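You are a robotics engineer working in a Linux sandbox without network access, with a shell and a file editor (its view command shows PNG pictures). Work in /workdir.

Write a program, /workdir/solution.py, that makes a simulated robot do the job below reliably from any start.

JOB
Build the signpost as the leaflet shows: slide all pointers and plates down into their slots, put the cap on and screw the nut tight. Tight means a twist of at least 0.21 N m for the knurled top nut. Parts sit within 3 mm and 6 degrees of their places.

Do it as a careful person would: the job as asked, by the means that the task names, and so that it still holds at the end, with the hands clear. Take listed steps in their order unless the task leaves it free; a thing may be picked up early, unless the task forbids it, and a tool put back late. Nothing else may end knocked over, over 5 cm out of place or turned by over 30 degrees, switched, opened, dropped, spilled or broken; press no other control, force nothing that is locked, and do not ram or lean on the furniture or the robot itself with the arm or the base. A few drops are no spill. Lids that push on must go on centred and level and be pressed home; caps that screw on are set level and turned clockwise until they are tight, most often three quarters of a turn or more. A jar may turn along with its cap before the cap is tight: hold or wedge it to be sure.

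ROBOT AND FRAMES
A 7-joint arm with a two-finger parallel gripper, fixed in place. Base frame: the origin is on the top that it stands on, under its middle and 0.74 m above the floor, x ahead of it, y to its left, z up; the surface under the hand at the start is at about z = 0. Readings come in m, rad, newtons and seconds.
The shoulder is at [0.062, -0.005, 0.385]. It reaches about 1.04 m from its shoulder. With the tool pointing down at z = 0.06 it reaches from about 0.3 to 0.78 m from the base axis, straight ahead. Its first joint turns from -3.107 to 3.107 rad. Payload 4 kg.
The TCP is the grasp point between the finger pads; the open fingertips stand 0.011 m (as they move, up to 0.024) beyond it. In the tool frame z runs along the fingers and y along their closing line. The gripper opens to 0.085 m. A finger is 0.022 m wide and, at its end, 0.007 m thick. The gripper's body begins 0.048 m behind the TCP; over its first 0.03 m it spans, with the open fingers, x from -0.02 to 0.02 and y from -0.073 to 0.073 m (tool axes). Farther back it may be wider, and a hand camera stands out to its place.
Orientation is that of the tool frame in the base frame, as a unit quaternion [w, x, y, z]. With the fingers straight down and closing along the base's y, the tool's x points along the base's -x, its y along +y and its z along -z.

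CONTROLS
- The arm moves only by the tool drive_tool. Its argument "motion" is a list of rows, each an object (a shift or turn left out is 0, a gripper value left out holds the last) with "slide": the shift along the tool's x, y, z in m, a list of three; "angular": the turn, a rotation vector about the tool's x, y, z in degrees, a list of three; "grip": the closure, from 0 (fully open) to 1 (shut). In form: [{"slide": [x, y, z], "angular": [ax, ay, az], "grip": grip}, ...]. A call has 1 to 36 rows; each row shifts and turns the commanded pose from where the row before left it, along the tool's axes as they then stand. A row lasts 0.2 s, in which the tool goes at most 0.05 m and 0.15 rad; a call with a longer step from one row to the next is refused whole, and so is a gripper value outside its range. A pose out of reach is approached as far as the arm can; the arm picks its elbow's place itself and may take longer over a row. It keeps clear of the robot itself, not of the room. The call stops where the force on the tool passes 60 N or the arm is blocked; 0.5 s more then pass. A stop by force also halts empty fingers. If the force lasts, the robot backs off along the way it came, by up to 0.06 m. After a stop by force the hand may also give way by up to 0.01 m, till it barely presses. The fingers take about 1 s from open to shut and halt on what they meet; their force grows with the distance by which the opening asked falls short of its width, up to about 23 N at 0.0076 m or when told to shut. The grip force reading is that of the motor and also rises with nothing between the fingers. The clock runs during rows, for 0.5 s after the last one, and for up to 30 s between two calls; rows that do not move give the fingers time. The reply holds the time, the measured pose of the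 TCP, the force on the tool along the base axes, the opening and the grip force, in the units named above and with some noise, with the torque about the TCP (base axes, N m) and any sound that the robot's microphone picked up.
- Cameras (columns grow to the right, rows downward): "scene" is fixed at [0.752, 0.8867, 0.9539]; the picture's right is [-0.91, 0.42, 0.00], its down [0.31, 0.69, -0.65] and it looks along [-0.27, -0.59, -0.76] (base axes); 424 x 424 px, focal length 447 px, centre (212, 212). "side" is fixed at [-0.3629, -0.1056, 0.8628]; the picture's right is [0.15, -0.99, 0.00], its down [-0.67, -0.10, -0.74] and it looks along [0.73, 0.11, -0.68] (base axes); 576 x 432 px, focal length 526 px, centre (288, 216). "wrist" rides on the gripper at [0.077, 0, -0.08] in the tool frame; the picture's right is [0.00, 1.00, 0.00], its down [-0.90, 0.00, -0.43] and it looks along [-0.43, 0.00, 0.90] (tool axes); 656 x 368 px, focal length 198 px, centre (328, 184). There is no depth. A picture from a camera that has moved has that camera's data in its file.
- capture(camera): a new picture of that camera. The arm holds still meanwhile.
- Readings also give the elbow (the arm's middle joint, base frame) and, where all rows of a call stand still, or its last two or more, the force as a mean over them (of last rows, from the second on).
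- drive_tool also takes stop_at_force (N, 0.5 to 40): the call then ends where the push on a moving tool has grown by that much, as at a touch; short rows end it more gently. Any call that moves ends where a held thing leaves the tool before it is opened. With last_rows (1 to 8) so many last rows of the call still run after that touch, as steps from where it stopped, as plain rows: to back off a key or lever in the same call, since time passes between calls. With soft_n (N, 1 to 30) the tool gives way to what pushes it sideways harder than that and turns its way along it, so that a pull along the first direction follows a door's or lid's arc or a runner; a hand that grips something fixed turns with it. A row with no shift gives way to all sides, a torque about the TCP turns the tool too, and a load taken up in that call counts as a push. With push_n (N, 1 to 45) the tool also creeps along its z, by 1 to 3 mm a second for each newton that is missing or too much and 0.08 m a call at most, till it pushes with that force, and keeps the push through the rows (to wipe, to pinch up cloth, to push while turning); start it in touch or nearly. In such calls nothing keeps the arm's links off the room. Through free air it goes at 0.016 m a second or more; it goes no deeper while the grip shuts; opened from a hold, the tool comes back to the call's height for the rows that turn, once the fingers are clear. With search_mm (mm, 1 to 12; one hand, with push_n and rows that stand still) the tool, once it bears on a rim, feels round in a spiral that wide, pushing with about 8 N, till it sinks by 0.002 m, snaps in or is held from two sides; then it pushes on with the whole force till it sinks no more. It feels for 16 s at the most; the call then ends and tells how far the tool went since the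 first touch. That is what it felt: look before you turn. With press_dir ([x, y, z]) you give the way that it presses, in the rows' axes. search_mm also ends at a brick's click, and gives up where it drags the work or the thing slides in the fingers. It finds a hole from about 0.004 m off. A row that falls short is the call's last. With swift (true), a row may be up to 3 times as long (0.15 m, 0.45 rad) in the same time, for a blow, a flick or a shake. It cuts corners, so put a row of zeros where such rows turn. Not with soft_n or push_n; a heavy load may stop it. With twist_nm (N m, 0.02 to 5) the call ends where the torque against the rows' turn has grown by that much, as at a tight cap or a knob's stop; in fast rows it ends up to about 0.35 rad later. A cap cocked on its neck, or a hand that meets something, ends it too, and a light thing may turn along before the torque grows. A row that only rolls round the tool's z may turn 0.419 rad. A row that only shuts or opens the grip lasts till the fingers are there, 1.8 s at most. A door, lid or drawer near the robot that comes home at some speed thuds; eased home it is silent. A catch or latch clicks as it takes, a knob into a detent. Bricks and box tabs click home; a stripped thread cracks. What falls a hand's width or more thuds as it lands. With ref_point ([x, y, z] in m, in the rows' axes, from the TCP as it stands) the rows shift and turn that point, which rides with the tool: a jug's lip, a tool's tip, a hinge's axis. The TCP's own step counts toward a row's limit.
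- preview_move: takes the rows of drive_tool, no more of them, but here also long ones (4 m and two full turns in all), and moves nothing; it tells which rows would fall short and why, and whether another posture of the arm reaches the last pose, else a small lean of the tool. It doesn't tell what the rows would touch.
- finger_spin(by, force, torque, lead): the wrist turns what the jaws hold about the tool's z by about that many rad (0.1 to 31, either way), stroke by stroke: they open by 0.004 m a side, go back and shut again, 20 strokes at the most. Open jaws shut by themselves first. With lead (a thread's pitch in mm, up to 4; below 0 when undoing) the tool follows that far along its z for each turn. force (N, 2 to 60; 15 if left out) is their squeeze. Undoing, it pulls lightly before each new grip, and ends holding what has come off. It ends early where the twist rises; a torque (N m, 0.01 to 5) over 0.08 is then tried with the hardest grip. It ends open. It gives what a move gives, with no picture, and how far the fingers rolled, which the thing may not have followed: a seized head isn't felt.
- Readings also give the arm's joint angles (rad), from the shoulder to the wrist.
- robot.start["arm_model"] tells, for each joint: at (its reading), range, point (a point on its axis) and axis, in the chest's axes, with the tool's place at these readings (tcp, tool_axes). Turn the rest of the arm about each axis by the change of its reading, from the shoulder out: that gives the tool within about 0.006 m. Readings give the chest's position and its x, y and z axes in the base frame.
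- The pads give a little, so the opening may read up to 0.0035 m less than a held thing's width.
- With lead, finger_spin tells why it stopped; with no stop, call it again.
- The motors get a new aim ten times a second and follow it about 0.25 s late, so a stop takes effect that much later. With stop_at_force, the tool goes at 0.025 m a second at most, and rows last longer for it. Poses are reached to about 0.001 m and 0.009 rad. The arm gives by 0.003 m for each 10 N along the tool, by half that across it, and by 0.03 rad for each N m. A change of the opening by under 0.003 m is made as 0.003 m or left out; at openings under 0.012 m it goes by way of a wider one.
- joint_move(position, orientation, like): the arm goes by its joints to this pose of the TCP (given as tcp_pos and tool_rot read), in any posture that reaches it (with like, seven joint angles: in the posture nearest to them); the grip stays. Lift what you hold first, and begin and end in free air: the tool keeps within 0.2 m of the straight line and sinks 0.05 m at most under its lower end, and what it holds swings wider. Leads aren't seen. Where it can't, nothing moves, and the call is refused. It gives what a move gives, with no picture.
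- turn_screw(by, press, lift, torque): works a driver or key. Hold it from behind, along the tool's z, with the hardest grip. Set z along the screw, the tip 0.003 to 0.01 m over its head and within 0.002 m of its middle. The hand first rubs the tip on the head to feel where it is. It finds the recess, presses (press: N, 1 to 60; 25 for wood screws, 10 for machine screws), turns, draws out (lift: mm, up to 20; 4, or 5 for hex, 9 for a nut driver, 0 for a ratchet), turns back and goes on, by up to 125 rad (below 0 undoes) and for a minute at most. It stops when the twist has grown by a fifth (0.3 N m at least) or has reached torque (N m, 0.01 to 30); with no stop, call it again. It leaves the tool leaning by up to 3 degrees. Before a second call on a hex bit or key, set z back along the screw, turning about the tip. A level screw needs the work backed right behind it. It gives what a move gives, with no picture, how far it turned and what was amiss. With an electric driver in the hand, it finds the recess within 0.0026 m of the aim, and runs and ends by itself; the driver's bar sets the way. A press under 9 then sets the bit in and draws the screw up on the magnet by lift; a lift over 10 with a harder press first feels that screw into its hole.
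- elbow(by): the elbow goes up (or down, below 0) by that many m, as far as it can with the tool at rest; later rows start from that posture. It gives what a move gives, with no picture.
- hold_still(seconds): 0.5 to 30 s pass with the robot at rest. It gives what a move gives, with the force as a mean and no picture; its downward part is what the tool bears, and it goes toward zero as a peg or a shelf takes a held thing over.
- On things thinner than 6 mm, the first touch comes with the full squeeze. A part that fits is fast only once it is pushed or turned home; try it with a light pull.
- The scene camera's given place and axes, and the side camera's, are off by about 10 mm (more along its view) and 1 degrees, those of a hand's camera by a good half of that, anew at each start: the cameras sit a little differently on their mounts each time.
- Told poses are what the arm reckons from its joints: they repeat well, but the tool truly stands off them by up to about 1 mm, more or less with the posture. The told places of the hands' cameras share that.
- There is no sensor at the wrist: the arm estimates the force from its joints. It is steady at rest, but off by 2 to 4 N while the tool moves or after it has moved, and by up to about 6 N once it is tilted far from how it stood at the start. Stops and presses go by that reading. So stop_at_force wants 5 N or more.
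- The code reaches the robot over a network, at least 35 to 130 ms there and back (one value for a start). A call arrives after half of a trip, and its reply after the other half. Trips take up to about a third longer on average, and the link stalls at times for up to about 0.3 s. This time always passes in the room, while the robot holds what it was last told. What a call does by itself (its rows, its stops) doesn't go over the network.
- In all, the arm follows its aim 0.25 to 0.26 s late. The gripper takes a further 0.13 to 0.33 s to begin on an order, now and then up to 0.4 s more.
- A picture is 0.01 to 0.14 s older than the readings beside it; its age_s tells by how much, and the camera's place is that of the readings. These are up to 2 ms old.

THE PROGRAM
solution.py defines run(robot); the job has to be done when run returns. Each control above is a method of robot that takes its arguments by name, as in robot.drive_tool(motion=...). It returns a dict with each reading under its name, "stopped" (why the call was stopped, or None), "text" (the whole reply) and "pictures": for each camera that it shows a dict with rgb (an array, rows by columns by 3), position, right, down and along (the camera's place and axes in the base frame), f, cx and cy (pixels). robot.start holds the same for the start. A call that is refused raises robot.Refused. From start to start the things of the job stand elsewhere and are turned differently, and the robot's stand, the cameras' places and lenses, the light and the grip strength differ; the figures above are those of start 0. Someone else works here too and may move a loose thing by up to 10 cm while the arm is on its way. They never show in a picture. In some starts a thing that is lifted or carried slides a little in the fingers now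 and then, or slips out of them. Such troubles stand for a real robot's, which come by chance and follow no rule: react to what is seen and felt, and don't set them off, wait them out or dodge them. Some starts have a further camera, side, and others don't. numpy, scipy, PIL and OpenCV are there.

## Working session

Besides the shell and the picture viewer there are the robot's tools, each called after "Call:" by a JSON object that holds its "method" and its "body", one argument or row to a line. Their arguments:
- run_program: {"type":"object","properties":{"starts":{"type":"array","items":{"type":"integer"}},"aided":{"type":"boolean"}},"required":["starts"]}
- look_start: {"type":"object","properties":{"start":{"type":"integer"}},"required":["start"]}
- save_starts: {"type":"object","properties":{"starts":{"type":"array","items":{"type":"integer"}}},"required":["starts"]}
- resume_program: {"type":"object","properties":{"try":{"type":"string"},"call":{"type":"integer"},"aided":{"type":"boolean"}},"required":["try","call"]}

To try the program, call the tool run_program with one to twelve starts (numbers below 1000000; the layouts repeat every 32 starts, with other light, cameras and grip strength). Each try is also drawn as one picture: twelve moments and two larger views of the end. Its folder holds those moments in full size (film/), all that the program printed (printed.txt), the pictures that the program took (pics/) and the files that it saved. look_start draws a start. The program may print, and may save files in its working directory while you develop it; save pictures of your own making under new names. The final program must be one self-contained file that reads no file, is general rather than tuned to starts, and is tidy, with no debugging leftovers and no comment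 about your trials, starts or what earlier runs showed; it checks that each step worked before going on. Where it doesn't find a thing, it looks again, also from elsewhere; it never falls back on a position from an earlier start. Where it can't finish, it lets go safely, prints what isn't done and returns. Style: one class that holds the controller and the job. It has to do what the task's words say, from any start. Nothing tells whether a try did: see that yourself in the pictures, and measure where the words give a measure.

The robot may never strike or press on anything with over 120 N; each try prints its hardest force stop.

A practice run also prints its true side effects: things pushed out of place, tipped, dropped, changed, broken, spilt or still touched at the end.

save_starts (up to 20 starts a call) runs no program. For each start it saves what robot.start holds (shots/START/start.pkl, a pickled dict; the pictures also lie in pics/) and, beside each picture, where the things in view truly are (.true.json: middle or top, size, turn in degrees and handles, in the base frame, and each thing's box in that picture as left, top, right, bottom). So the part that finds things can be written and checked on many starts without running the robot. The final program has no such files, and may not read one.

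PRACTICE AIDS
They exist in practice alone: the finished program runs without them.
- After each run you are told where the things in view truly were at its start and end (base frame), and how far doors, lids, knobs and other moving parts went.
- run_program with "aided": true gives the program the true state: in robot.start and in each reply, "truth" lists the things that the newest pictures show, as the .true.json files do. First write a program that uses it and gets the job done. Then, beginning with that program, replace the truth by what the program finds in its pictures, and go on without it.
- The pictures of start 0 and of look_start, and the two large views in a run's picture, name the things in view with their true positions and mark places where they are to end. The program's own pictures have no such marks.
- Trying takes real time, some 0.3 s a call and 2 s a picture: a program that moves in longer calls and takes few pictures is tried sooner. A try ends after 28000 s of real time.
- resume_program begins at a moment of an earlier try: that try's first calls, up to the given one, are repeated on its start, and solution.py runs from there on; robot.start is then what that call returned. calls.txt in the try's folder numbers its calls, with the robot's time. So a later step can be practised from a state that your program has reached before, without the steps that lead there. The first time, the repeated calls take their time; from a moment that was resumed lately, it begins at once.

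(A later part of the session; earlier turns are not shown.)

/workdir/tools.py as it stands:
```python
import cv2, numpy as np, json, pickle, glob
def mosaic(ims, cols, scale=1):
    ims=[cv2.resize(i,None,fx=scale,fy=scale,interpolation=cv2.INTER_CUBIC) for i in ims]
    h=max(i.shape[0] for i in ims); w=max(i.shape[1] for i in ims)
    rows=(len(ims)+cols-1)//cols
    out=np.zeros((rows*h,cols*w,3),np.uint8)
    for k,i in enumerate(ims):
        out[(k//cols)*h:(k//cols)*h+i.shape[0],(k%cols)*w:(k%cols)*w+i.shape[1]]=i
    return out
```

```bash
cd /workdir; python3 -c "
from tools import *
ims=[cv2.imread(f'shots/{s}/pics/000_scene.png') for s in range(12,24)]
cv2.imwrite('tmp/a.png',mosaic(ims,4))
ims=[cv2.imread(f'shots/{s}/pics/000_scene.png') for s in list(range(24,34))+[35,38]]
cv2.imwrite('tmp/b.png',mosaic(ims,4))
extra={}
for s in list(range(34))+[35,38]:
    t={}
    for c in ['scene','wrist','side']:
        for x in json.load(open(f'shots/{s}/pics/000_{c}.true.json'))['things']: t[x['name']]=x
    d=pickle.load(open(f'shots/{s}/start.pkl','rb'))
    print(s, ' '.join('%s:r%.2f/t%d'%(n[:3],np.hypot(*x['centre'][:2]),x['tilt']) for n,x in t.items() if 'pointer' in n and 'stand' not in n), ' '.join('%s:r%.2f'%(n[:3],np.hypot(*x['centre'][:2])) for n,x in t.items() if n[:3] in('sno','hou','pos','knu')),len(t))
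    for n,x in t.items():
        if n not in extra: extra[n]=(s,x)
for n in list(extra)[10:]: print(extra[n])
"
```

```text
0 yel:r0.79/t0 pin:r0.67/t0 bro:r0.87/t0 blu:r0.42/t0 red:r0.41/t0 gre:r0.30/t0 sno:r0.56 hou:r0.64 pos:r0.30 knu:r0.39 10
1 yel:r0.28/t4 pin:r0.44/t0 bro:r0.39/t0 blu:r0.82/t0 red:r0.76/t0 gre:r0.88/t0 sno:r0.51 hou:r0.43 pos:r0.57 knu:r0.49 10
2 yel:r0.43/t0 pin:r0.23/t0 bro:r0.31/t0 blu:r0.65/t0 red:r0.87/t0 gre:r0.78/t0 sno:r0.50 hou:r0.47 pos:r0.56 knu:r0.63 10
3 yel:r0.38/t102 pin:r0.34/t0 bro:r0.52/t90 blu:r0.64/t0 red:r0.77/t0 gre:r0.52/t0 sno:r0.31 hou:r0.24 pos:r0.43 knu:r0.45 10
4 yel:r0.52/t0 pin:r0.54/t0 bro:r0.36/t0 blu:r0.80/t0 red:r0.84/t0 gre:r0.62/t0 sno:r0.55 hou:r0.51 pos:r0.36 knu:r0.61 10
5 yel:r0.41/t0 pin:r0.29/t0 bro:r0.31/t2 blu:r0.55/t98 red:r0.66/t0 gre:r0.44/t0 sno:r0.45 hou:r0.47 pos:r0.38 knu:r0.32 11
6 yel:r0.70/t90 pin:r0.48/t0 bro:r0.36/t104 blu:r0.80/t0 red:r0.79/t94 gre:r0.62/t0 sno:r0.46 hou:r0.39 pos:r0.86 knu:r0.55 10
7 yel:r0.30/t5 pin:r0.49/t0 bro:r0.43/t0 blu:r0.69/t0 red:r0.67/t0 gre:r0.36/t0 sno:r0.29 hou:r0.23 pos:r0.55 knu:r0.49 10
8 yel:r0.64/t0 pin:r0.78/t0 bro:r0.77/t0 blu:r0.45/t0 red:r0.42/t3 gre:r0.33/t0 sno:r0.43 hou:r0.52 pos:r0.35 knu:r0.52 10
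9 yel:r0.80/t0 pin:r0.74/t0 bro:r0.67/t0 blu:r0.27/t90 red:r0.39/t0 gre:r0.36/t0 sno:r0.41 hou:r0.49 pos:r0.41 knu:r0.20 10
10 yel:r0.40/t0 pin:r0.28/t0 bro:r0.53/t0 blu:r0.57/t0 red:r0.57/t5 gre:r0.66/t0 sno:r0.47 hou:r0.48 pos:r0.64 knu:r0.70 11
11 yel:r0.61/t0 pin:r0.39/t0 bro:r0.35/t0 blu:r0.89/t0 red:r0.76/t0 gre:r0.66/t0 sno:r0.46 hou:r0.41 pos:r0.67 knu:r0.57 10
12 yel:r0.32/t0 pin:r0.49/t0 bro:r0.28/t0 blu:r0.70/t90 red:r0.37/t0 gre:r0.54/t0 sno:r0.45 hou:r0.45 pos:r0.34 knu:r0.52 11
13 yel:r0.43/t3 pin:r0.50/t2 bro:r0.37/t0 blu:r0.67/t0 red:r0.78/t4 gre:r0.84/t8 sno:r0.48 hou:r0.42 pos:r0.63 knu:r0.59 11
14 yel:r0.43/t0 pin:r0.66/t90 bro:r0.58/t7 blu:r0.63/t0 red:r0.82/t90 gre:r1.00/t0 sno:r0.48 hou:r0.39 pos:r0.39 knu:r0.72 10
15 yel:r0.33/t0 pin:r0.50/t2 bro:r0.47/t3 blu:r0.70/t0 red:r0.82/t5 gre:r0.78/t6 sno:r0.36 hou:r0.33 pos:r0.59 knu:r0.68 10
16 yel:r0.61/t0 pin:r0.58/t8 bro:r0.63/t0 blu:r0.34/t0 red:r0.34/t90 gre:r0.39/t82 sno:r0.34 hou:r0.41 pos:r0.42 knu:r0.21 10
17 yel:r0.25/t0 pin:r0.31/t0 bro:r0.39/t0 blu:r0.92/t81 red:r0.90/t0 gre:r0.65/t0 sno:r0.50 hou:r0.42 pos:r0.40 knu:r0.71 10
18 yel:r0.51/t0 pin:r0.32/t0 bro:r0.30/t0 blu:r0.54/t0 red:r0.83/t0 gre:r0.79/t0 sno:r0.40 hou:r0.34 pos:r0.66 knu:r0.30 10
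19 yel:r0.64/t0 pin:r0.38/t0 bro:r0.53/t83 blu:r0.95/t4 red:r0.81/t0 gre:r1.04/t0 sno:r0.51 hou:r0.43 pos:r0.75 knu:r0.74 10
20 yel:r0.33/t90 pin:r0.35/t0 bro:r0.70/t3 blu:r0.67/t0 red:r0.89/t7 gre:r0.51/t0 sno:r0.42 hou:r0.36 pos:r0.61 knu:r0.66 10
21 yel:r0.79/t0 pin:r0.64/t0 bro:r0.85/t0 blu:r0.22/t0 red:r0.40/t0 gre:r0.37/t0 sno:r0.49 hou:r0.57 pos:r0.44 knu:r0.35 11
22 yel:r0.40/t0 pin:r0.22/t0 bro:r0.42/t0 blu:r0.74/t0 red:r0.69/t0 gre:r0.91/t0 sno:r0.50 hou:r0.45 pos:r0.59 knu:r0.58 10
23 yel:r0.40/t0 pin:r0.22/t0 bro:r0.38/t0 blu:r0.59/t0 red:r0.45/t0 gre:r0.27/t0 sno:r0.33 hou:r0.34 pos:r0.42 knu:r0.27 10
24 yel:r0.49/t90 pin:r0.26/t0 bro:r0.48/t0 blu:r0.47/t2 red:r0.81/t0 gre:r0.70/t0 sno:r0.41 hou:r0.39 pos:r0.63 knu:r0.29 10
25 yel:r0.57/t91 pin:r0.60/t0 bro:r0.82/t0 blu:r0.30/t0 red:r0.44/t0 gre:r0.38/t0 sno:r0.39 hou:r0.48 pos:r0.37 knu:r0.49 10
26 yel:r0.38/t0 pin:r0.52/t0 bro:r0.50/t0 blu:r0.67/t2 red:r0.88/t0 gre:r0.95/t0 sno:r0.47 hou:r0.38 pos:r0.71 knu:r0.96 10
27 yel:r0.57/t0 pin:r0.81/t4 bro:r0.80/t4 blu:r0.30/t0 red:r0.25/t0 gre:r0.49/t0 sno:r0.64 hou:r0.73 pos:r0.52 knu:r0.43 10
28 yel:r0.33/t0 pin:r0.41/t0 bro:r0.43/t0 blu:r0.90/t0 red:r0.97/t0 gre:r0.69/t0 sno:r0.55 hou:r0.48 pos:r0.75 knu:r0.81 10
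29 yel:r0.42/t0 pin:r0.31/t0 bro:r0.32/t0 blu:r0.45/t0 red:r0.61/t0 gre:r0.32/t0 sno:r0.35 hou:r0.40 pos:r0.41 knu:r0.48 11
30 yel:r0.45/t4 pin:r0.45/t0 bro:r0.32/t0 blu:r0.66/t0 red:r0.48/t0 gre:r0.31/t0 sno:r0.43 hou:r0.43 pos:r0.73 knu:r0.35 10
31 yel:r0.37/t0 pin:r0.38/t0 bro:r0.46/t0 blu:r0.96/t0 red:r0.80/t0 gre:r0.73/t0 sno:r0.63 hou:r0.56 pos:r0.86 knu:r0.95 10
32 yel:r0.79/t0 pin:r0.67/t0 bro:r0.87/t0 blu:r0.42/t0 red:r0.41/t0 gre:r0.30/t0 sno:r0.56 hou:r0.64 pos:r0.30 knu:r0.39 10
33 yel:r0.28/t4 pin:r0.44/t0 bro:r0.39/t0 blu:r0.82/t0 red:r0.76/t0 gre:r0.88/t0 sno:r0.51 hou:r0.43 pos:r0.57 knu:r0.49 10
35 yel:r0.38/t102 pin:r0.34/t0 bro:r0.52/t90 blu:r0.64/t0 red:r0.77/t0 gre:r0.52/t0 sno:r0.31 hou:r0.24 pos:r0.43 knu:r0.45 10
38 yel:r0.70/t90 pin:r0.48/t0 bro:r0.36/t104 blu:r0.80/t0 red:r0.79/t94 gre:r0.62/t0 sno:r0.46 hou:r0.39 pos:r0.85 knu:r0.55 11
(5, {'name': 'plate stand', 'centre': [0.456, 0.055, 0.013], 'size': [0.156, 0.056, 0.026], 'yaw': 109.0, 'tilt': 0, 'foot_top_z': [0.0, 0.026], 'box': [214, 218, 252, 250]})
(10, {'name': 'leaflet', 'centre': [0.021, 0.584, 0.133], 'size': [0.42, 0.193, 0.265], 'yaw': 91.0, 'tilt': 0, 'foot_top_z': [0.0, 0.265], 'box': [371, 167, 576, 424]})
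(13, {'name': 'pointer stand', 'centre': [0.387, -0.059, 0.014], 'size': [0.19, 0.144, 0.028], 'yaw': 102.0, 'tilt': 0, 'foot_top_z': [0.0, 0.028], 'box': [145, 135, 227, 194]})
```

View /workdir/tmp/a.png

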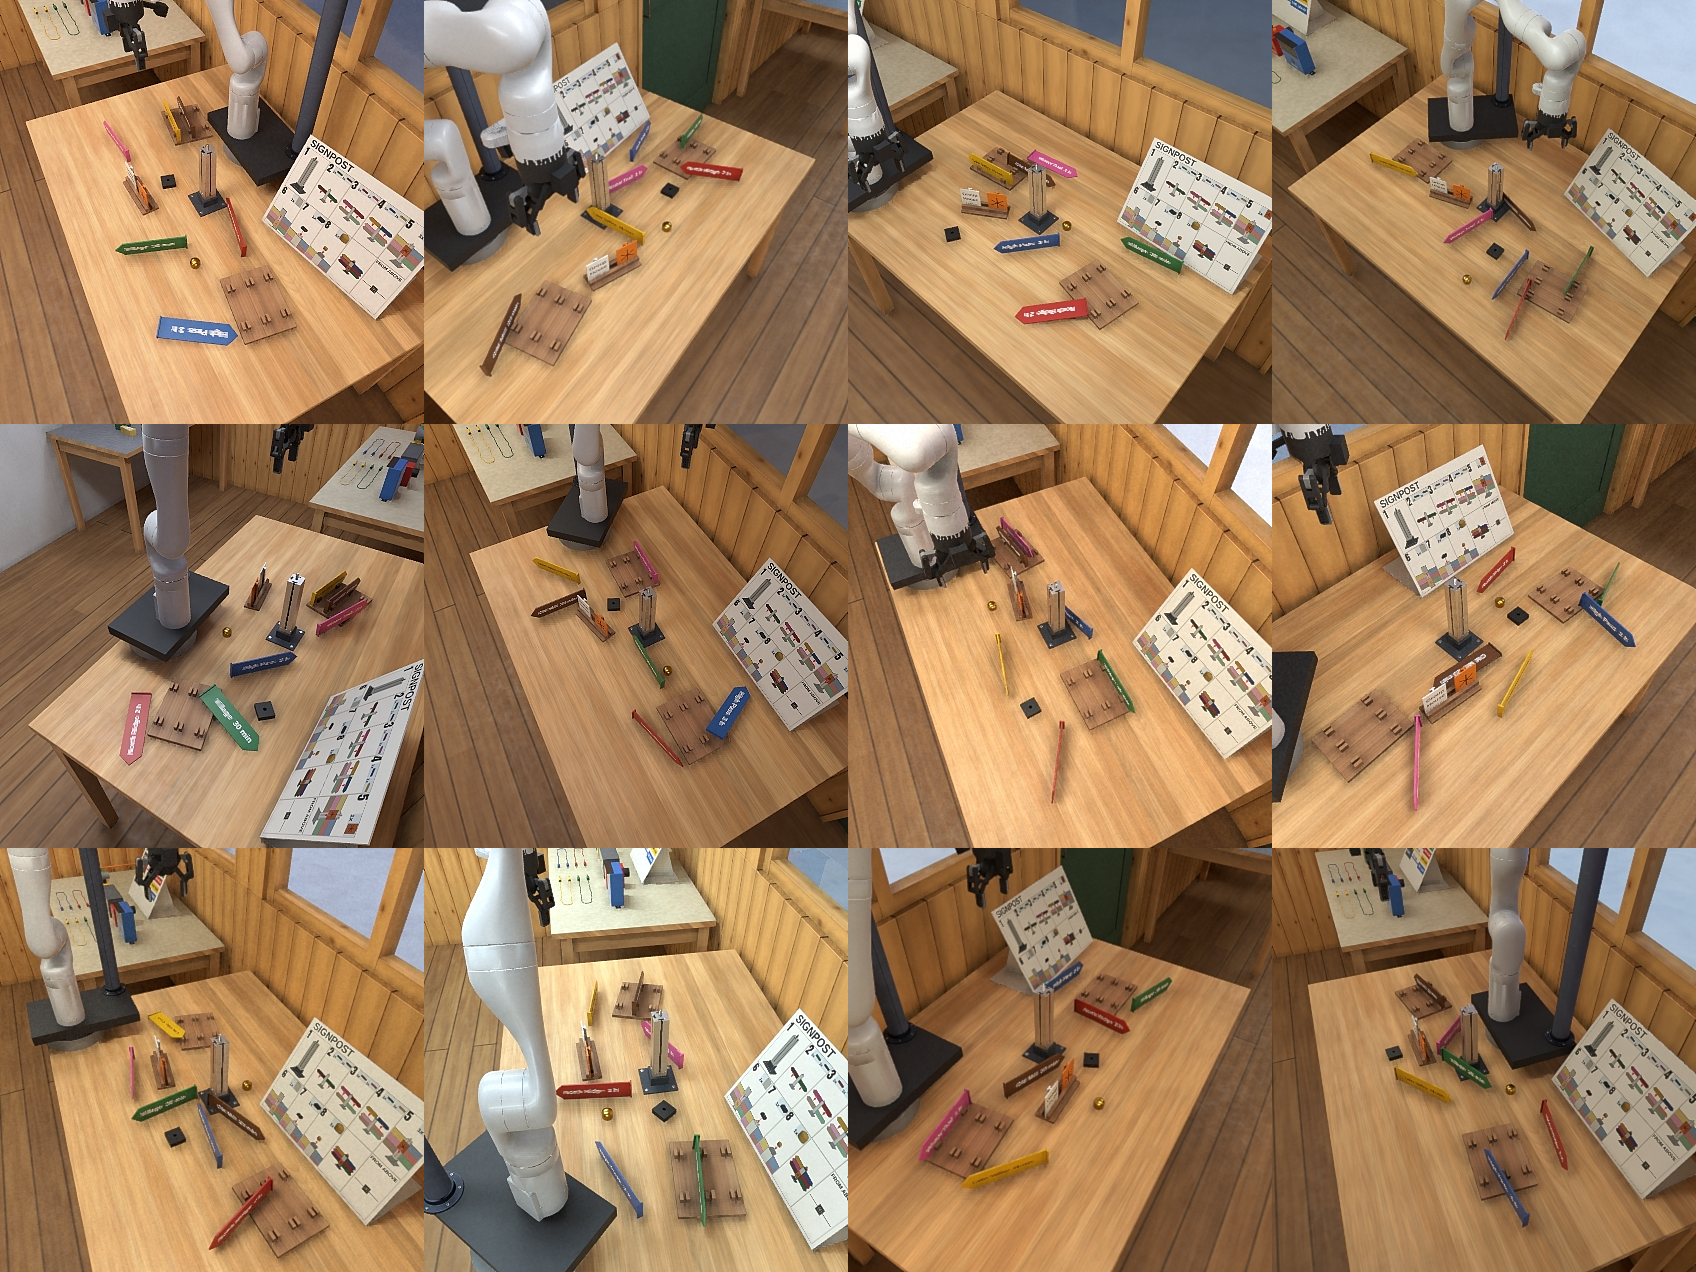

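View /workdir/tmp/b.png

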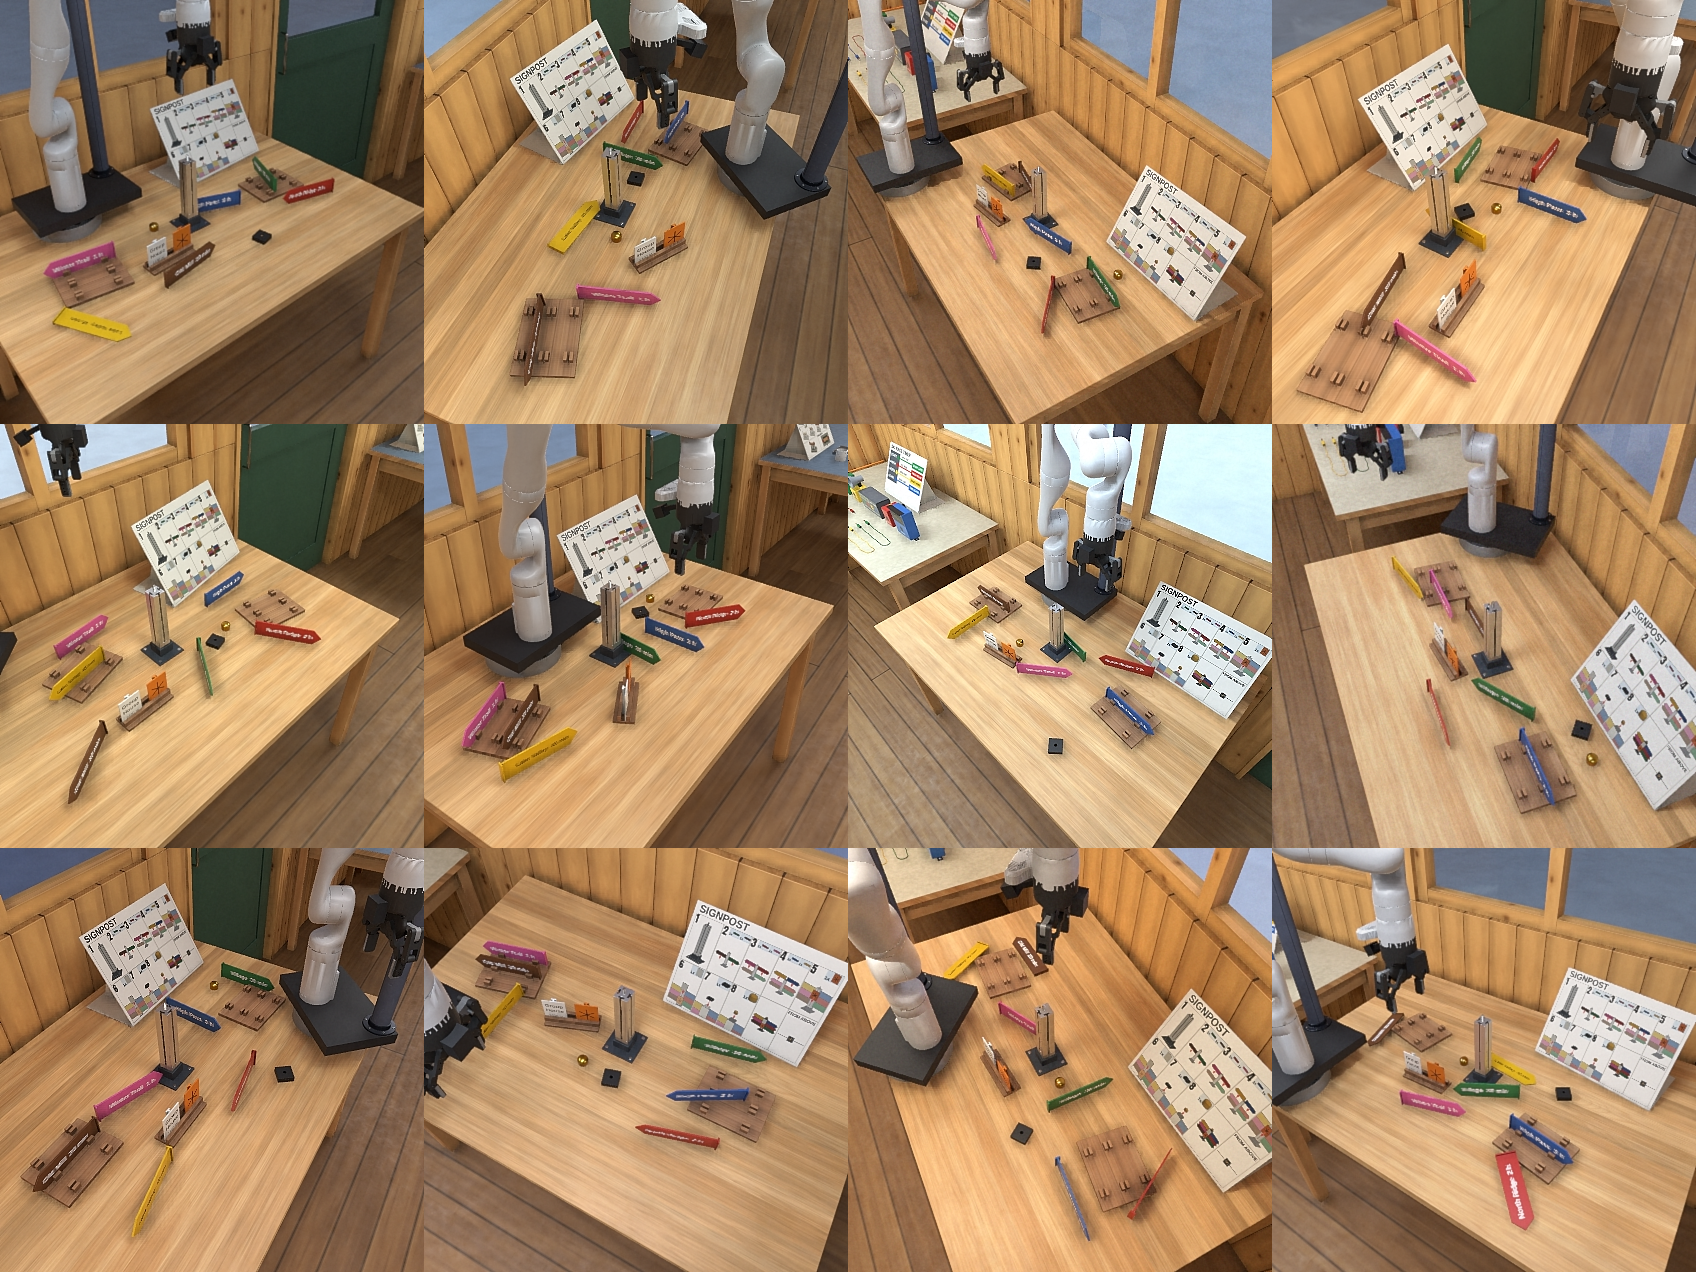

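```bash
cd /workdir; mkdir -p dev; cat > dev/base.py <<'E'
import numpy as np, pickle, time
from scipy.spatial.transform import Rotation as Rot
def quat(R):
    x,y,z,w=Rot.from_matrix(R).as_quat(); return [float(w),float(x),float(y),float(z)]
def mat(q): return Rot.from_quat([q[1],q[2],q[3],q[0]]).as_matrix()
def Rz(a): return Rot.from_rotvec([0,0,a]).as_matrix()
def Ry(a): return Rot.from_rotvec([0,a,0]).as_matrix()
def Rx(a): return Rot.from_rotvec([a,0,0]).as_matrix()
def down(yaw):
    "tool pointing down, tool x (camera side) along yaw"
    x=np.array([np.cos(yaw),np.sin(yaw),0]); z=np.array([0,0,-1.]); return np.c_[x,np.cross(z,x),z]
class Base:
    def __init__(s,robot):
        s.r=robot; s.last=robot.start; s.log=[]
    @property
    def p(s): return np.array(s.last['tcp_pos'])
    @property
    def R(s): return mat(s.last['tool_rot'])
    def take(s,rep,tag=''):
        s.last=rep
        print(tag,'t=%.1f'%rep['clock'],np.round(rep['tcp_pos'],4),'F',rep['force'],'T',rep['ft_torque'],'w',rep['width'],rep['gripper_force'],rep['stopped'],list(rep.get('pictures',{})))
        return rep
    def rows(s,p,R,step=0.04,ang=0.13,p0=None,R0=None):
        p0=s.p if p0 is None else p0; R0=s.R if R0 is None else R0
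        rv=Rot.from_matrix(R0.T@R).as_rotvec()
        n=int(max(1,np.ceil(np.linalg.norm(p-p0)/step),np.ceil(np.linalg.norm(rv)/ang)))
        out=[];Rc=R0
        for i in range(n):
            out.append({'slide':(Rc.T@(p-p0)/n).tolist(),'angular':np.degrees(rv/n).tolist()})
            Rc=Rc@Rot.from_rotvec(rv/n).as_matrix()
        return out
    def go(s,p,R=None,step=0.04,**k):
        p=np.array(p,float); R=s.R if R is None else R
        rows=s.rows(p,R,step)
        while rows:
            rep=s.take(s.r.drive_tool(motion=rows[:36],**k),'go'); rows=rows[36:]
            if rep['stopped']: break
        print('    err mm',np.round((s.p-p)*1000,2),'deg',np.round(Rot.from_matrix(s.R@R.T).as_rotvec(degrees=True),2),'q',rep['joint angles'] if 'joint angles' in rep else '')
        return rep
    def jm(s,p,R,like=None):
        k={} if like is None else {'like':list(map(float,like))}
        rep=s.take(s.r.joint_move(position=list(map(float,p)),orientation=quat(R),**k),'jm')
        print('    err mm',np.round((s.p-p)*1000,2),'deg',np.round(Rot.from_matrix(s.R@R.T).as_rotvec(degrees=True),2),'q',rep.get('joint angles'))
        return rep
    def grip(s,g): return s.take(s.r.drive_tool(motion=[{'grip':g}]),'grip')
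    def shot(s,name,cam='wrist'):
        rep=s.r.capture(camera=cam)
        s.log.append((name,rep)); pickle.dump(s.log,open('log.pkl','wb'))
        return rep
E
cat > dev/e1.py <<'E'
def run(robot):
    b=Base(robot)
    print({k:v for k,v in robot.start.items() if k not in('pictures','arm_model','text')})
    P=np.array([0.508,0.122,0.21])
    cam=np.array([0.077,0,-0.08])
    def view(target,yaw,tilt,dist,name):
        R=down(np.radians(yaw))@Ry(np.radians(tilt))
        look=R@np.array([-0.2,0,0.98])
        b.go(np.array(target)-look*dist-R@cam,R)
        r=b.shot(name); return r
    r=view(P,180,0,0.16,'top')
    print(r['text']); print(list(r))
    view(P,225,0,0.13,'top2')
    view(P,135,0,0.13,'top3')
    view(P,135,25,0.14,'top4')
    view(P,225,25,0.14,'top5')
    view(P-[0,0,0.08],225,55,0.2,'side')
    b.go([0.4,0.22,0.35],down(np.pi))
    view([0.348,0.219,0.055],180,0,0.2,'red')
    a=np.array([np.cos(np.radians(56)),np.sin(np.radians(56)),0])
    view(np.array([0.348,0.219,0.055])-a*0.1,236,0,0.115,'redtail')
    view(np.array([0.348,0.219,0.04]),146,40,0.16,'redside')
    b.go([0.4,0.26,0.35],down(np.pi))
    view([0.53,0.283,0.09],135,0,0.13,'plates')
    view([0.53,0.283,0.06],135,40,0.15,'plates')
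    b.go([0.45,0.3,0.35],down(np.pi))
    view([0.222,0.2,0.016],180,-10,0.12,'cap')
    b.go([0.35,0.2,0.4],down(np.pi))
    b.go([0.35,-0.2,0.4],down(np.pi))
    view([0.306,-0.249,0.02],150,10,0.12,'nut')
    b.go([0.4,-0.15,0.4],down(np.pi))
E
cat dev/base.py dev/e1.py > solution.py
```

```text
(no output)
```

Call:
{"method": "run_program", "body": {
  "starts": [0],
  "aided": true
}}

```text
start 0: the program ran to its end; ended at 45 s after 32 calls; force stops 0; side effects: none; picture: runs/004_start0/film.png
truly, at the start (base frame, m): yellow pointer middle [0.629, 0.472, 0.028], turned 58.0 degrees; pink pointer middle [0.64, 0.182, 0.028], turned -153.0 degrees; brown pointer middle [0.802, 0.343, 0.04], turned 46.0 degrees; blue pointer middle [0.414, -0.085, 0.028], turned 130.0 degrees; red pointer middle [0.348, 0.219, 0.028], turned 56.0 degrees; green pointer middle [0.19, -0.236, 0.028], turned 133.0 degrees; snowflake plate middle [0.497, 0.251, 0.051], turned 135.0 degrees; house name plate middle [0.56, 0.315, 0.051], turned 135.0 degrees; post cap middle [0.222, 0.2, 0.008], turned -7.0 degrees; knurled top nut middle [0.306, -0.249, 0.013], turned -120.0 degrees
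truly, at the end (base frame, m): yellow pointer middle [0.629, 0.472, 0.028], turned 58.0 degrees; pink pointer middle [0.64, 0.182, 0.028], turned -153.0 degrees; brown pointer middle [0.802, 0.343, 0.04], turned 46.0 degrees; blue pointer middle [0.414, -0.085, 0.028], turned 130.0 degrees; red pointer middle [0.348, 0.219, 0.028], turned 56.0 degrees; green pointer middle [0.19, -0.236, 0.028], turned 133.0 degrees; snowflake plate middle [0.497, 0.251, 0.051], turned 135.0 degrees; house name plate middle [0.56, 0.315, 0.051], turned 135.0 degrees; post cap middle [0.222, 0.2, 0.008], turned -7.0 degrees; knurled top nut middle [0.306, -0.249, 0.013], turned -120.0 degrees; leaflet middle [0.52, -0.325, 0.133], turned -135.0 degrees; pointer stand middle [0.212, -0.11, 0.014], turned -138.0 degrees
.1707] F [0.2, 0.4, 0.7] T [-0.11, -0.14, 0.07] w 0.0853 0.1 None []
    err mm [-0.5  1.4 -0.3] deg [-0.11  0.34  0.34] q [-0.117, 0.922, -1.157, 1.981, 1.037, 1.007, 1.583]
go t=18.9 [0.3228 0.1802 0.0873] F [-0.4, -1.2, 0.5] T [0.11, 0.0, 0.04] w 0.0853 0.0 None []
    err mm [ 0.52 -0.66 -0.4 ] deg [ 0.41 -0.04 -0.05] q [-0.122, 1.103, -1.103, 2.267, 1.464, 0.927, 2.119]
go t=21.9 [0.3888 0.1876 0.0827] F [1.6, -0.5, -0.9] T [-0.07, 0.13, 0.04] w 0.0853 0.0 stopped in row 13: the arm was blocked (hand on something outside); the commanded pose is now the measured one []
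    err mm [-28.7   15.48  12.79] deg [ 0.47 -7.64 15.07] q [-0.33, 1.33, -1.056, 1.642, 0.675, 1.124, 1.963]
go t=23.9 [0.4001 0.2602 0.3504] F [0.4, 0.8, 0.2] T [-0.32, 0.09, -0.12] w 0.0853 0.1 None []
    err mm [0.1 0.2 0.4] deg [-0.11  0.11  0.  ] q [-0.106, 0.684, -1.314, 1.606, 0.67, 1.384, 1.857]
go t=25.9 [0.5667 0.247  0.1363] F [-0.5, 1.6, 1.4] T [-0.37, -0.11, -0.01] w 0.0853 0.0 None []
    err mm [ 0.64  0.06 -1.1 ] deg [-0.15 -0.06 -0.18] q [0.038, 1.07, -0.846, 1.375, 0.845, 1.077, 1.325]
go t=27.7 [0.5859 0.2277 0.0818] F [1.8, -0.8, 1.9] T [-0.02, -0.2, 0.09] w 0.0853 0.0 None []
    err mm [-0.01  0.61  0.69] deg [ 0.43  0.11 -0.07] q [-0.166, 1.531, -1.089, 0.798, 0.504, 1.471, 1.939]
go t=30.1 [0.4484 0.2999 0.3494] F [0.3, 0.0, 0.9] T [-0.15, 0.15, 0.02] w 0.0853 0.0 None []
    err mm [-1.6 -0.1 -0.6] deg [-0.46 -0.23  0.46] q [0.04, 0.789, -1.246, 1.391, 0.749, 1.478, 1.894]
go t=32.7 [0.267  0.2018 0.0604] F [-0.1, -0.2, 1.0] T [0.06, 0.08, 0.04] w 0.0853 0.1 None []
    err mm [-0.67  1.8  -1.83] deg [ 0.26  0.02 -0.32] q [0.316, 1.073, -0.864, 2.475, 1.894, 0.915, 0.37]
go t=35.3 [0.3496 0.2005 0.4004] F [-0.1, 0.6, 0.3] T [-0.24, 0.07, 0.05] w 0.0853 0.0 None []
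    err mm [-0.4  0.5  0.4] deg [-0.   -0.34 -0.11] q [-0.386, 0.681, -1.71, 1.723, 0.679, 1.538, 1.751]
go t=38.8 [ 0.3522 -0.1993  0.4015] F [1.1, -0.1, 0.5] T [0.04, 0.09, 0.13] w 0.0853 0.1 None []
    err mm [2.2 0.7 1.5] deg [-0.11  0.23  0.  ] q [-1.433, 1.0, -2.018, 1.714, 0.913, 1.862, 2.628]
go t=42.1 [ 0.3564 -0.2791  0.0482] F [0.3, 1.2, 0.5] T [-0.46, -0.06, 0.08] w 0.0853 0.1 None []
    err mm [-0.46 -0.74  0.37] deg [-0.15  0.14 -0.01] q [-1.417, 1.536, -1.386, 1.787, 1.443, 1.496, 2.267]
go t=45.4 [ 0.3986 -0.1511  0.3992] F [0.8, 0.3, 1.8] T [0.0, 0.09, -0.07] w 0.0853 0.1 None []
    err mm [-1.4 -1.1 -0.8] deg [-0.   -0.11  0.11] q [-1.271, 0.939, -1.913, 1.672, 0.89, 1.78, 2.555]
```

```bash
cd /workdir; ls -R runs/004_start0; head -c 5000 runs/004_start0/printed.txt; cat runs/004_start0/calls.txt | head
```

```text
runs/004_start0:
calls.txt
film
film.png
log.pkl
pics
printed.txt
solution.py

runs/004_start0/film:
00_0s.png
01_7s.png
02_7s.png
03_13s.png
04_19s.png
05_24s.png
06_24s.png
07_30s.png
08_35s.png
09_42s.png
10_42s.png
11_45s.png

runs/004_start0/pics:
000_scene.json
000_scene.png
000_side.json
000_side.png
000_wrist.json
000_wrist.png
002_wrist.json
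002_wrist.png
004_wrist.json
004_wrist.png
007_wrist.json
007_wrist.png
009_wrist.json
009_wrist.png
011_wrist.json
011_wrist.png
014_wrist.json
014_wrist.png
017_wrist.json
017_wrist.png
020_wrist.json
020_wrist.png
022_wrist.json
022_wrist.png
026_wrist.json
026_wrist.png
028_wrist.json
028_wrist.png
032_wrist.json
032_wrist.png
038_wrist.json
038_wrist.png
{'stopped': None, 'clock': 0.0, 'tcp_pos': [0.3983, 0.2296, 0.505], 'tool_rot': [0.0, 0.0, 1.0, 0.0], 'force': [0.0, 0.0, 0.0], 'ft_torque': [0.0, 0.0, 0.0], 'width': 0.0853, 'gripper_force': 0.1, 'joint angles': [0.393, 0.243, -0.274, 1.272, 0.065, 1.635, 2.485], 'elbow': [0.154, 0.033, 0.7941], 'chest position': [0.0, -0.0002, 0.3848], 'chest axes': [[1.0, 0.0, 0.0], [0.0, 1.0, 0.0], [0.0, 0.0, 1.0]], 'truth': [{'name': 'yellow pointer', 'centre': [0.629, 0.472, 0.028], 'size': [0.205, 0.014, 0.055], 'yaw': 58.0, 'tilt': 0, 'foot_top_z': [0.0, 0.055]}, {'name': 'pink pointer', 'centre': [0.64, 0.182, 0.028], 'size': [0.205, 0.014, 0.055], 'yaw': -153.0, 'tilt': 0, 'foot_top_z': [0.0, 0.055]}, {'name': 'brown pointer', 'centre': [0.802, 0.343, 0.04], 'size': [0.205, 0.014, 0.055], 'yaw': 46.0, 'tilt': 0, 'foot_top_z': [0.012, 0.067]}, {'name': 'blue pointer', 'centre': [0.414, -0.085, 0.028], 'size': [0.205, 0.014, 0.055], 'yaw': 130.0, 'tilt': 0, 'foot_top_z': [0.0, 0.055]}, {'name': 'red pointer', 'centre': [0.348, 0.219, 0.028], 'size': [0.205, 0.014, 0.055], 'yaw': 56.0, 'tilt': 0, 'foot_top_z': [0.0, 0.055]}, {'name': 'green pointer', 'centre': [0.19, -0.236, 0.028], 'size': [0.205, 0.014, 0.055], 'yaw': 133.0, 'tilt': 0, 'foot_top_z': [0.0, 0.055]}, {'name': 'snowflake plate', 'centre': [0.497, 0.251, 0.051], 'size': [0.011, 0.064, 0.082], 'yaw': 135.0, 'tilt': 0, 'foot_top_z': [0.01, 0.093]}, {'name': 'house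 name plate', 'centre': [0.56, 0.315, 0.051], 'size': [0.011, 0.064, 0.082], 'yaw': 135.0, 'tilt': 0, 'foot_top_z': [0.01, 0.093]}, {'name': 'post cap', 'centre': [0.222, 0.2, 0.008], 'size': [0.045, 0.045, 0.016], 'yaw': -7.0, 'tilt': 0, 'foot_top_z': [0.0, 0.016]}, {'name': 'knurled top nut', 'centre': [0.306, -0.249, 0.013], 'size': [0.03, 0.03, 0.025], 'yaw': -120.0, 'tilt': 0, 'foot_top_z': [0.0, 0.025]}]}
go t=2.1 [0.5528 0.123  0.2868] F [1.2, 0.1, 0.6] T [-0.03, 0.12, 0.06] w 0.0853 0.1 None []
    err mm [-0.2  1.   0. ] deg [0.23 0.11 0.11] q [0.131, 0.583, -0.178, 1.463, 0.106, 1.107, 2.813]
taken
['stopped', 'text', 'taken', 'truth', 'pictures']
go t=4.2 [0.5438 0.1565 0.257 ] F [-0.4, 0.5, -0.5] T [-0.12, 0.02, 0.04] w 0.0853 0.0 None []
    err mm [-0.26 -1.56 -0.4 ] deg [-0.04  0.11  0.03] q [-0.204, 0.819, -0.96, 1.485, 0.695, 1.204, 3.07]
go t=7.3 [0.5444 0.0867 0.2571] F [0.3, -0.1, 1.2] T [-0.12, 0.14, 0.05] w 0.0853 0.1 None []
    err mm [ 0.34  0.76 -0.3 ] deg [-0.26 -0.02 -0.13] q [-0.202, 0.665, -0.628, 1.559, 0.433, 1.061, 1.817]
go t=8.7 [0.5557 0.0734 0.2413] F [0.6, -0.5, 0.9] T [-0.02, -0.11, -0.11] w 0.0853 0.0 None []
    err mm [-0.8  -0.1   0.17] deg [ 0.09 -0.16  0.03] q [-0.37, 0.951, -0.73, 1.211, 0.218, 1.398, 2.105]
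go t=11.9 [0.5581 0.1702 0.241 ] F [0.4, -0.8, 0.1] T [0.04, 0.0, 0.06] w 0.0853 0.0 None []
    err mm [ 1.6  -0.3  -0.13] deg [0.09 0.04 0.02] q [0.082, 1.192, -1.107, 0.894, 0.955, 1.913, 3.067]
go t=12.8 [0.5605 0.1749 0.2302] F [-0.2, 0.0, -0.2] T [-0.09, -0.02, 0.1] w 0.0853 0.1 None []
    err mm [-29.7  -29.3   63.97] deg [ 1.850e+01 -1.876e+01  1.000e-02] q [0.124, 1.299, -1.253, 0.785, 1.119, 2.046, 3.058]
go t=15.0 [0.4005 0.2202 0.3509] F [-0.6, 0.1, 0.4] T [-0.07, -0.07, 0.02] w 0.0853 0.1 None []
    err mm [0.5 0.2 0.9] deg [-0.23  0.   -0.34] q [-0.251, 0.707, -1.435, 1.676, 0.712, 1.408, 1.854]
go t=16.7 [0.3845 0.2204 0.1707] F [0.2, 0.4, 0.7] T [-0.11, -0.14, 0.07] w 0.0853 0.1 None []
    err mm [-0.5  1.4 -0.3] deg [-0.11  0.34  0.34] q [-0.117, 0.922, -1.157, 1.981, 1.037, 1.007, 1.583]
go t=18.9 [0.3228 0.1802 0.0873] F [-0.4, -1.2, 0.5] T [0.11, 0.0, 0.04] w 0.0853 0.0 None []
    err mm [ 0.52 -0.66 -0.4 ] deg [ 0.41 -0.04 -0.05] q [-0.122, 1.103, -1.103, 2.267, 1.464, 0.927, 2.119]
go t=21.9 [0.3888 0.1876 0.0827] F [1.6, -0.5, -0.9] T [-0.07, 0.13, 0.04] w 0.0853 0.0 stopped in row 13: the arm was blocked (hand on something outside); the commanded pose is now the measured one []
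    err mm [-28.7   15.48  12.79] deg [ 0.47 -7.64 15.07] q [-0.33, 1.33, -1.056, 1.642, 0.675, 1.124, 1.963]
go t=23.9 [0.4001 0.2602 0.3504] F [0.4, 0.8, 0.2] T [-0.32, 0.09, -0.12] w 0.0853 0.1 None []
    err mm [0.1 0.2 0.4] deg [-0.11  0.11  0.  ] q [-0.106, 0.684, -1.314, 1.606, 0.67, 1.384, 1.857]
go t=25.9 [0.5667 0.247  0.1363] F [-0.5, 1.6, 1.4] T [-0.37, -0.11, -0.01] w 0.0853 0.0 None []
    err mm [ 0.64  0.06 -1.1 ] deg [-0.15 -0.06 -0.18] q [0.038, 1.07, -0.846, 1.375, 0.845, 1.077, 1.325]
go t=27.7 [0.5859 0.2277 0.0818] F [1.8, -0.8, 1.9] T [-0.02, -0.2, 0.09] w 0.0853 0.0 None []
    err mm [-0.01  0.61  0.69] deg [ 0.43  0.11 -0.07] q [-0.166, 1.531, -1.089, 0.798, 0.504, 1.471, 1.939]
go t=30.1 [0.4484 0.2999 0.3494] F [0.3, 0.0, 0.9] T [-0.15, 0.15, 0.02] w 0.0853 0.0 None []
    err mm [-1.6 -0.1 -0.6] deg [-0.46 -0.23  0.46] q [0.04, 0.789, -1.246, 1.391, 0.749, 1.478, 1.894]
go t=32.7 [0.267  0.2018 0.0604] F [-0.1, -0.2, 1.0] T [0.06, 0.08, 0.04] w 0.0853 0.1 None []
    err mm [-0.67  1.8  -1.83] deg [ 0.26  0.02 -0.32]1 2.1 s drive_tool
2 2.2 s capture
3 4.2 s drive_tool
4 4.2 s capture
5 7.3 s drive_tool
6 7.4 s capture
7 8.7 s drive_tool
8 8.8 s capture
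9 11.9 s drive_tool
10 12.0 s capture
```

View /workdir/runs/004_start0/film.png

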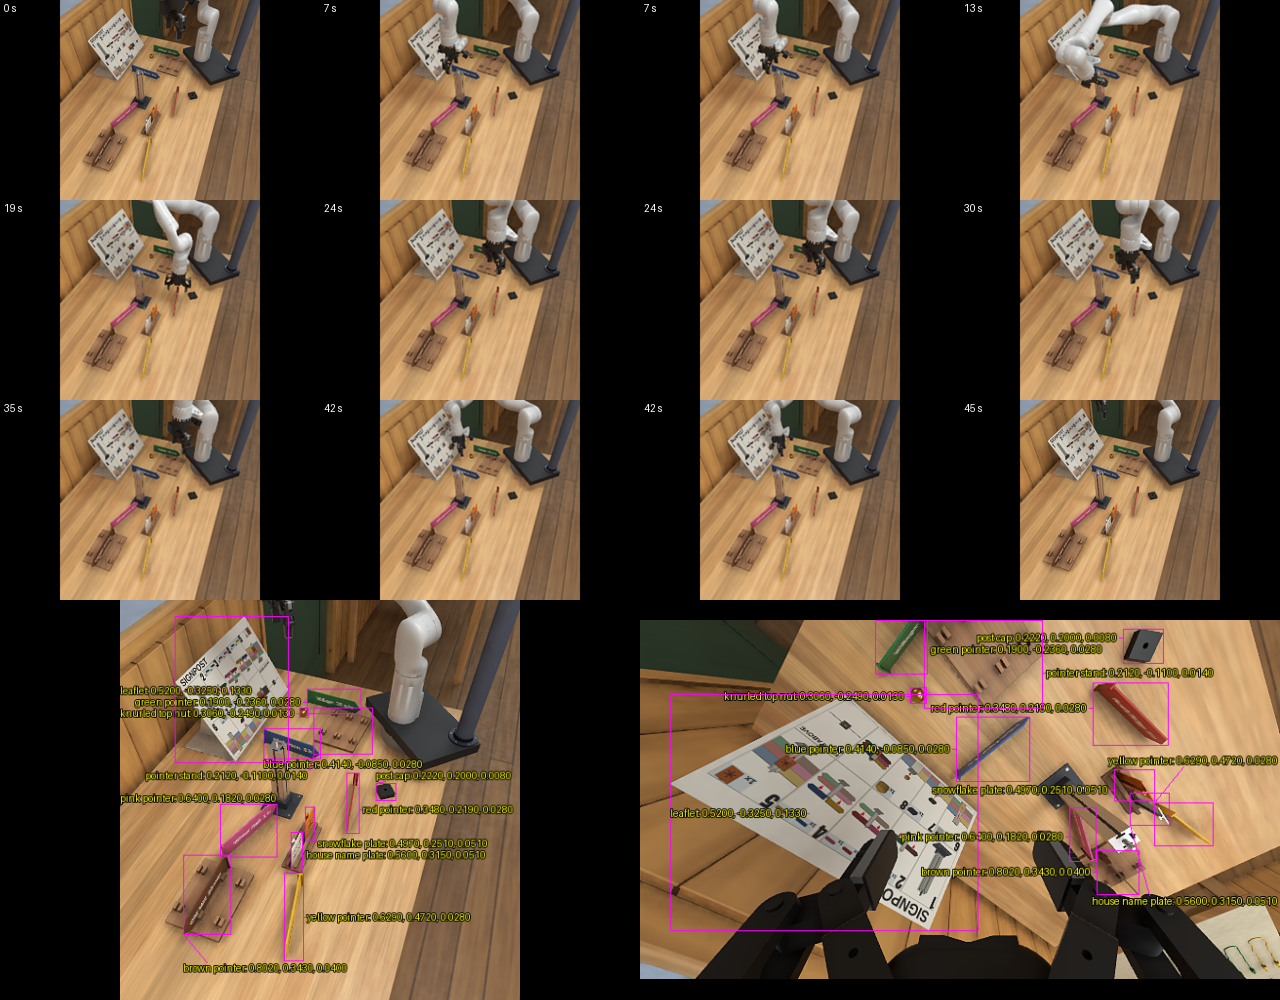

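```bash
cd /workdir; python3 -c "
from tools import *
fs=sorted(glob.glob('runs/004_start0/pics/*_wrist.png'))[1:]
ims=[cv2.imread(f)[:260,168:488] for f in fs]
cv2.imwrite('tmp/a.png',mosaic(ims[:6],3,2))
cv2.imwrite('tmp/b.png',mosaic(ims[7:],3,2))
"
```

```text
(no output)
```

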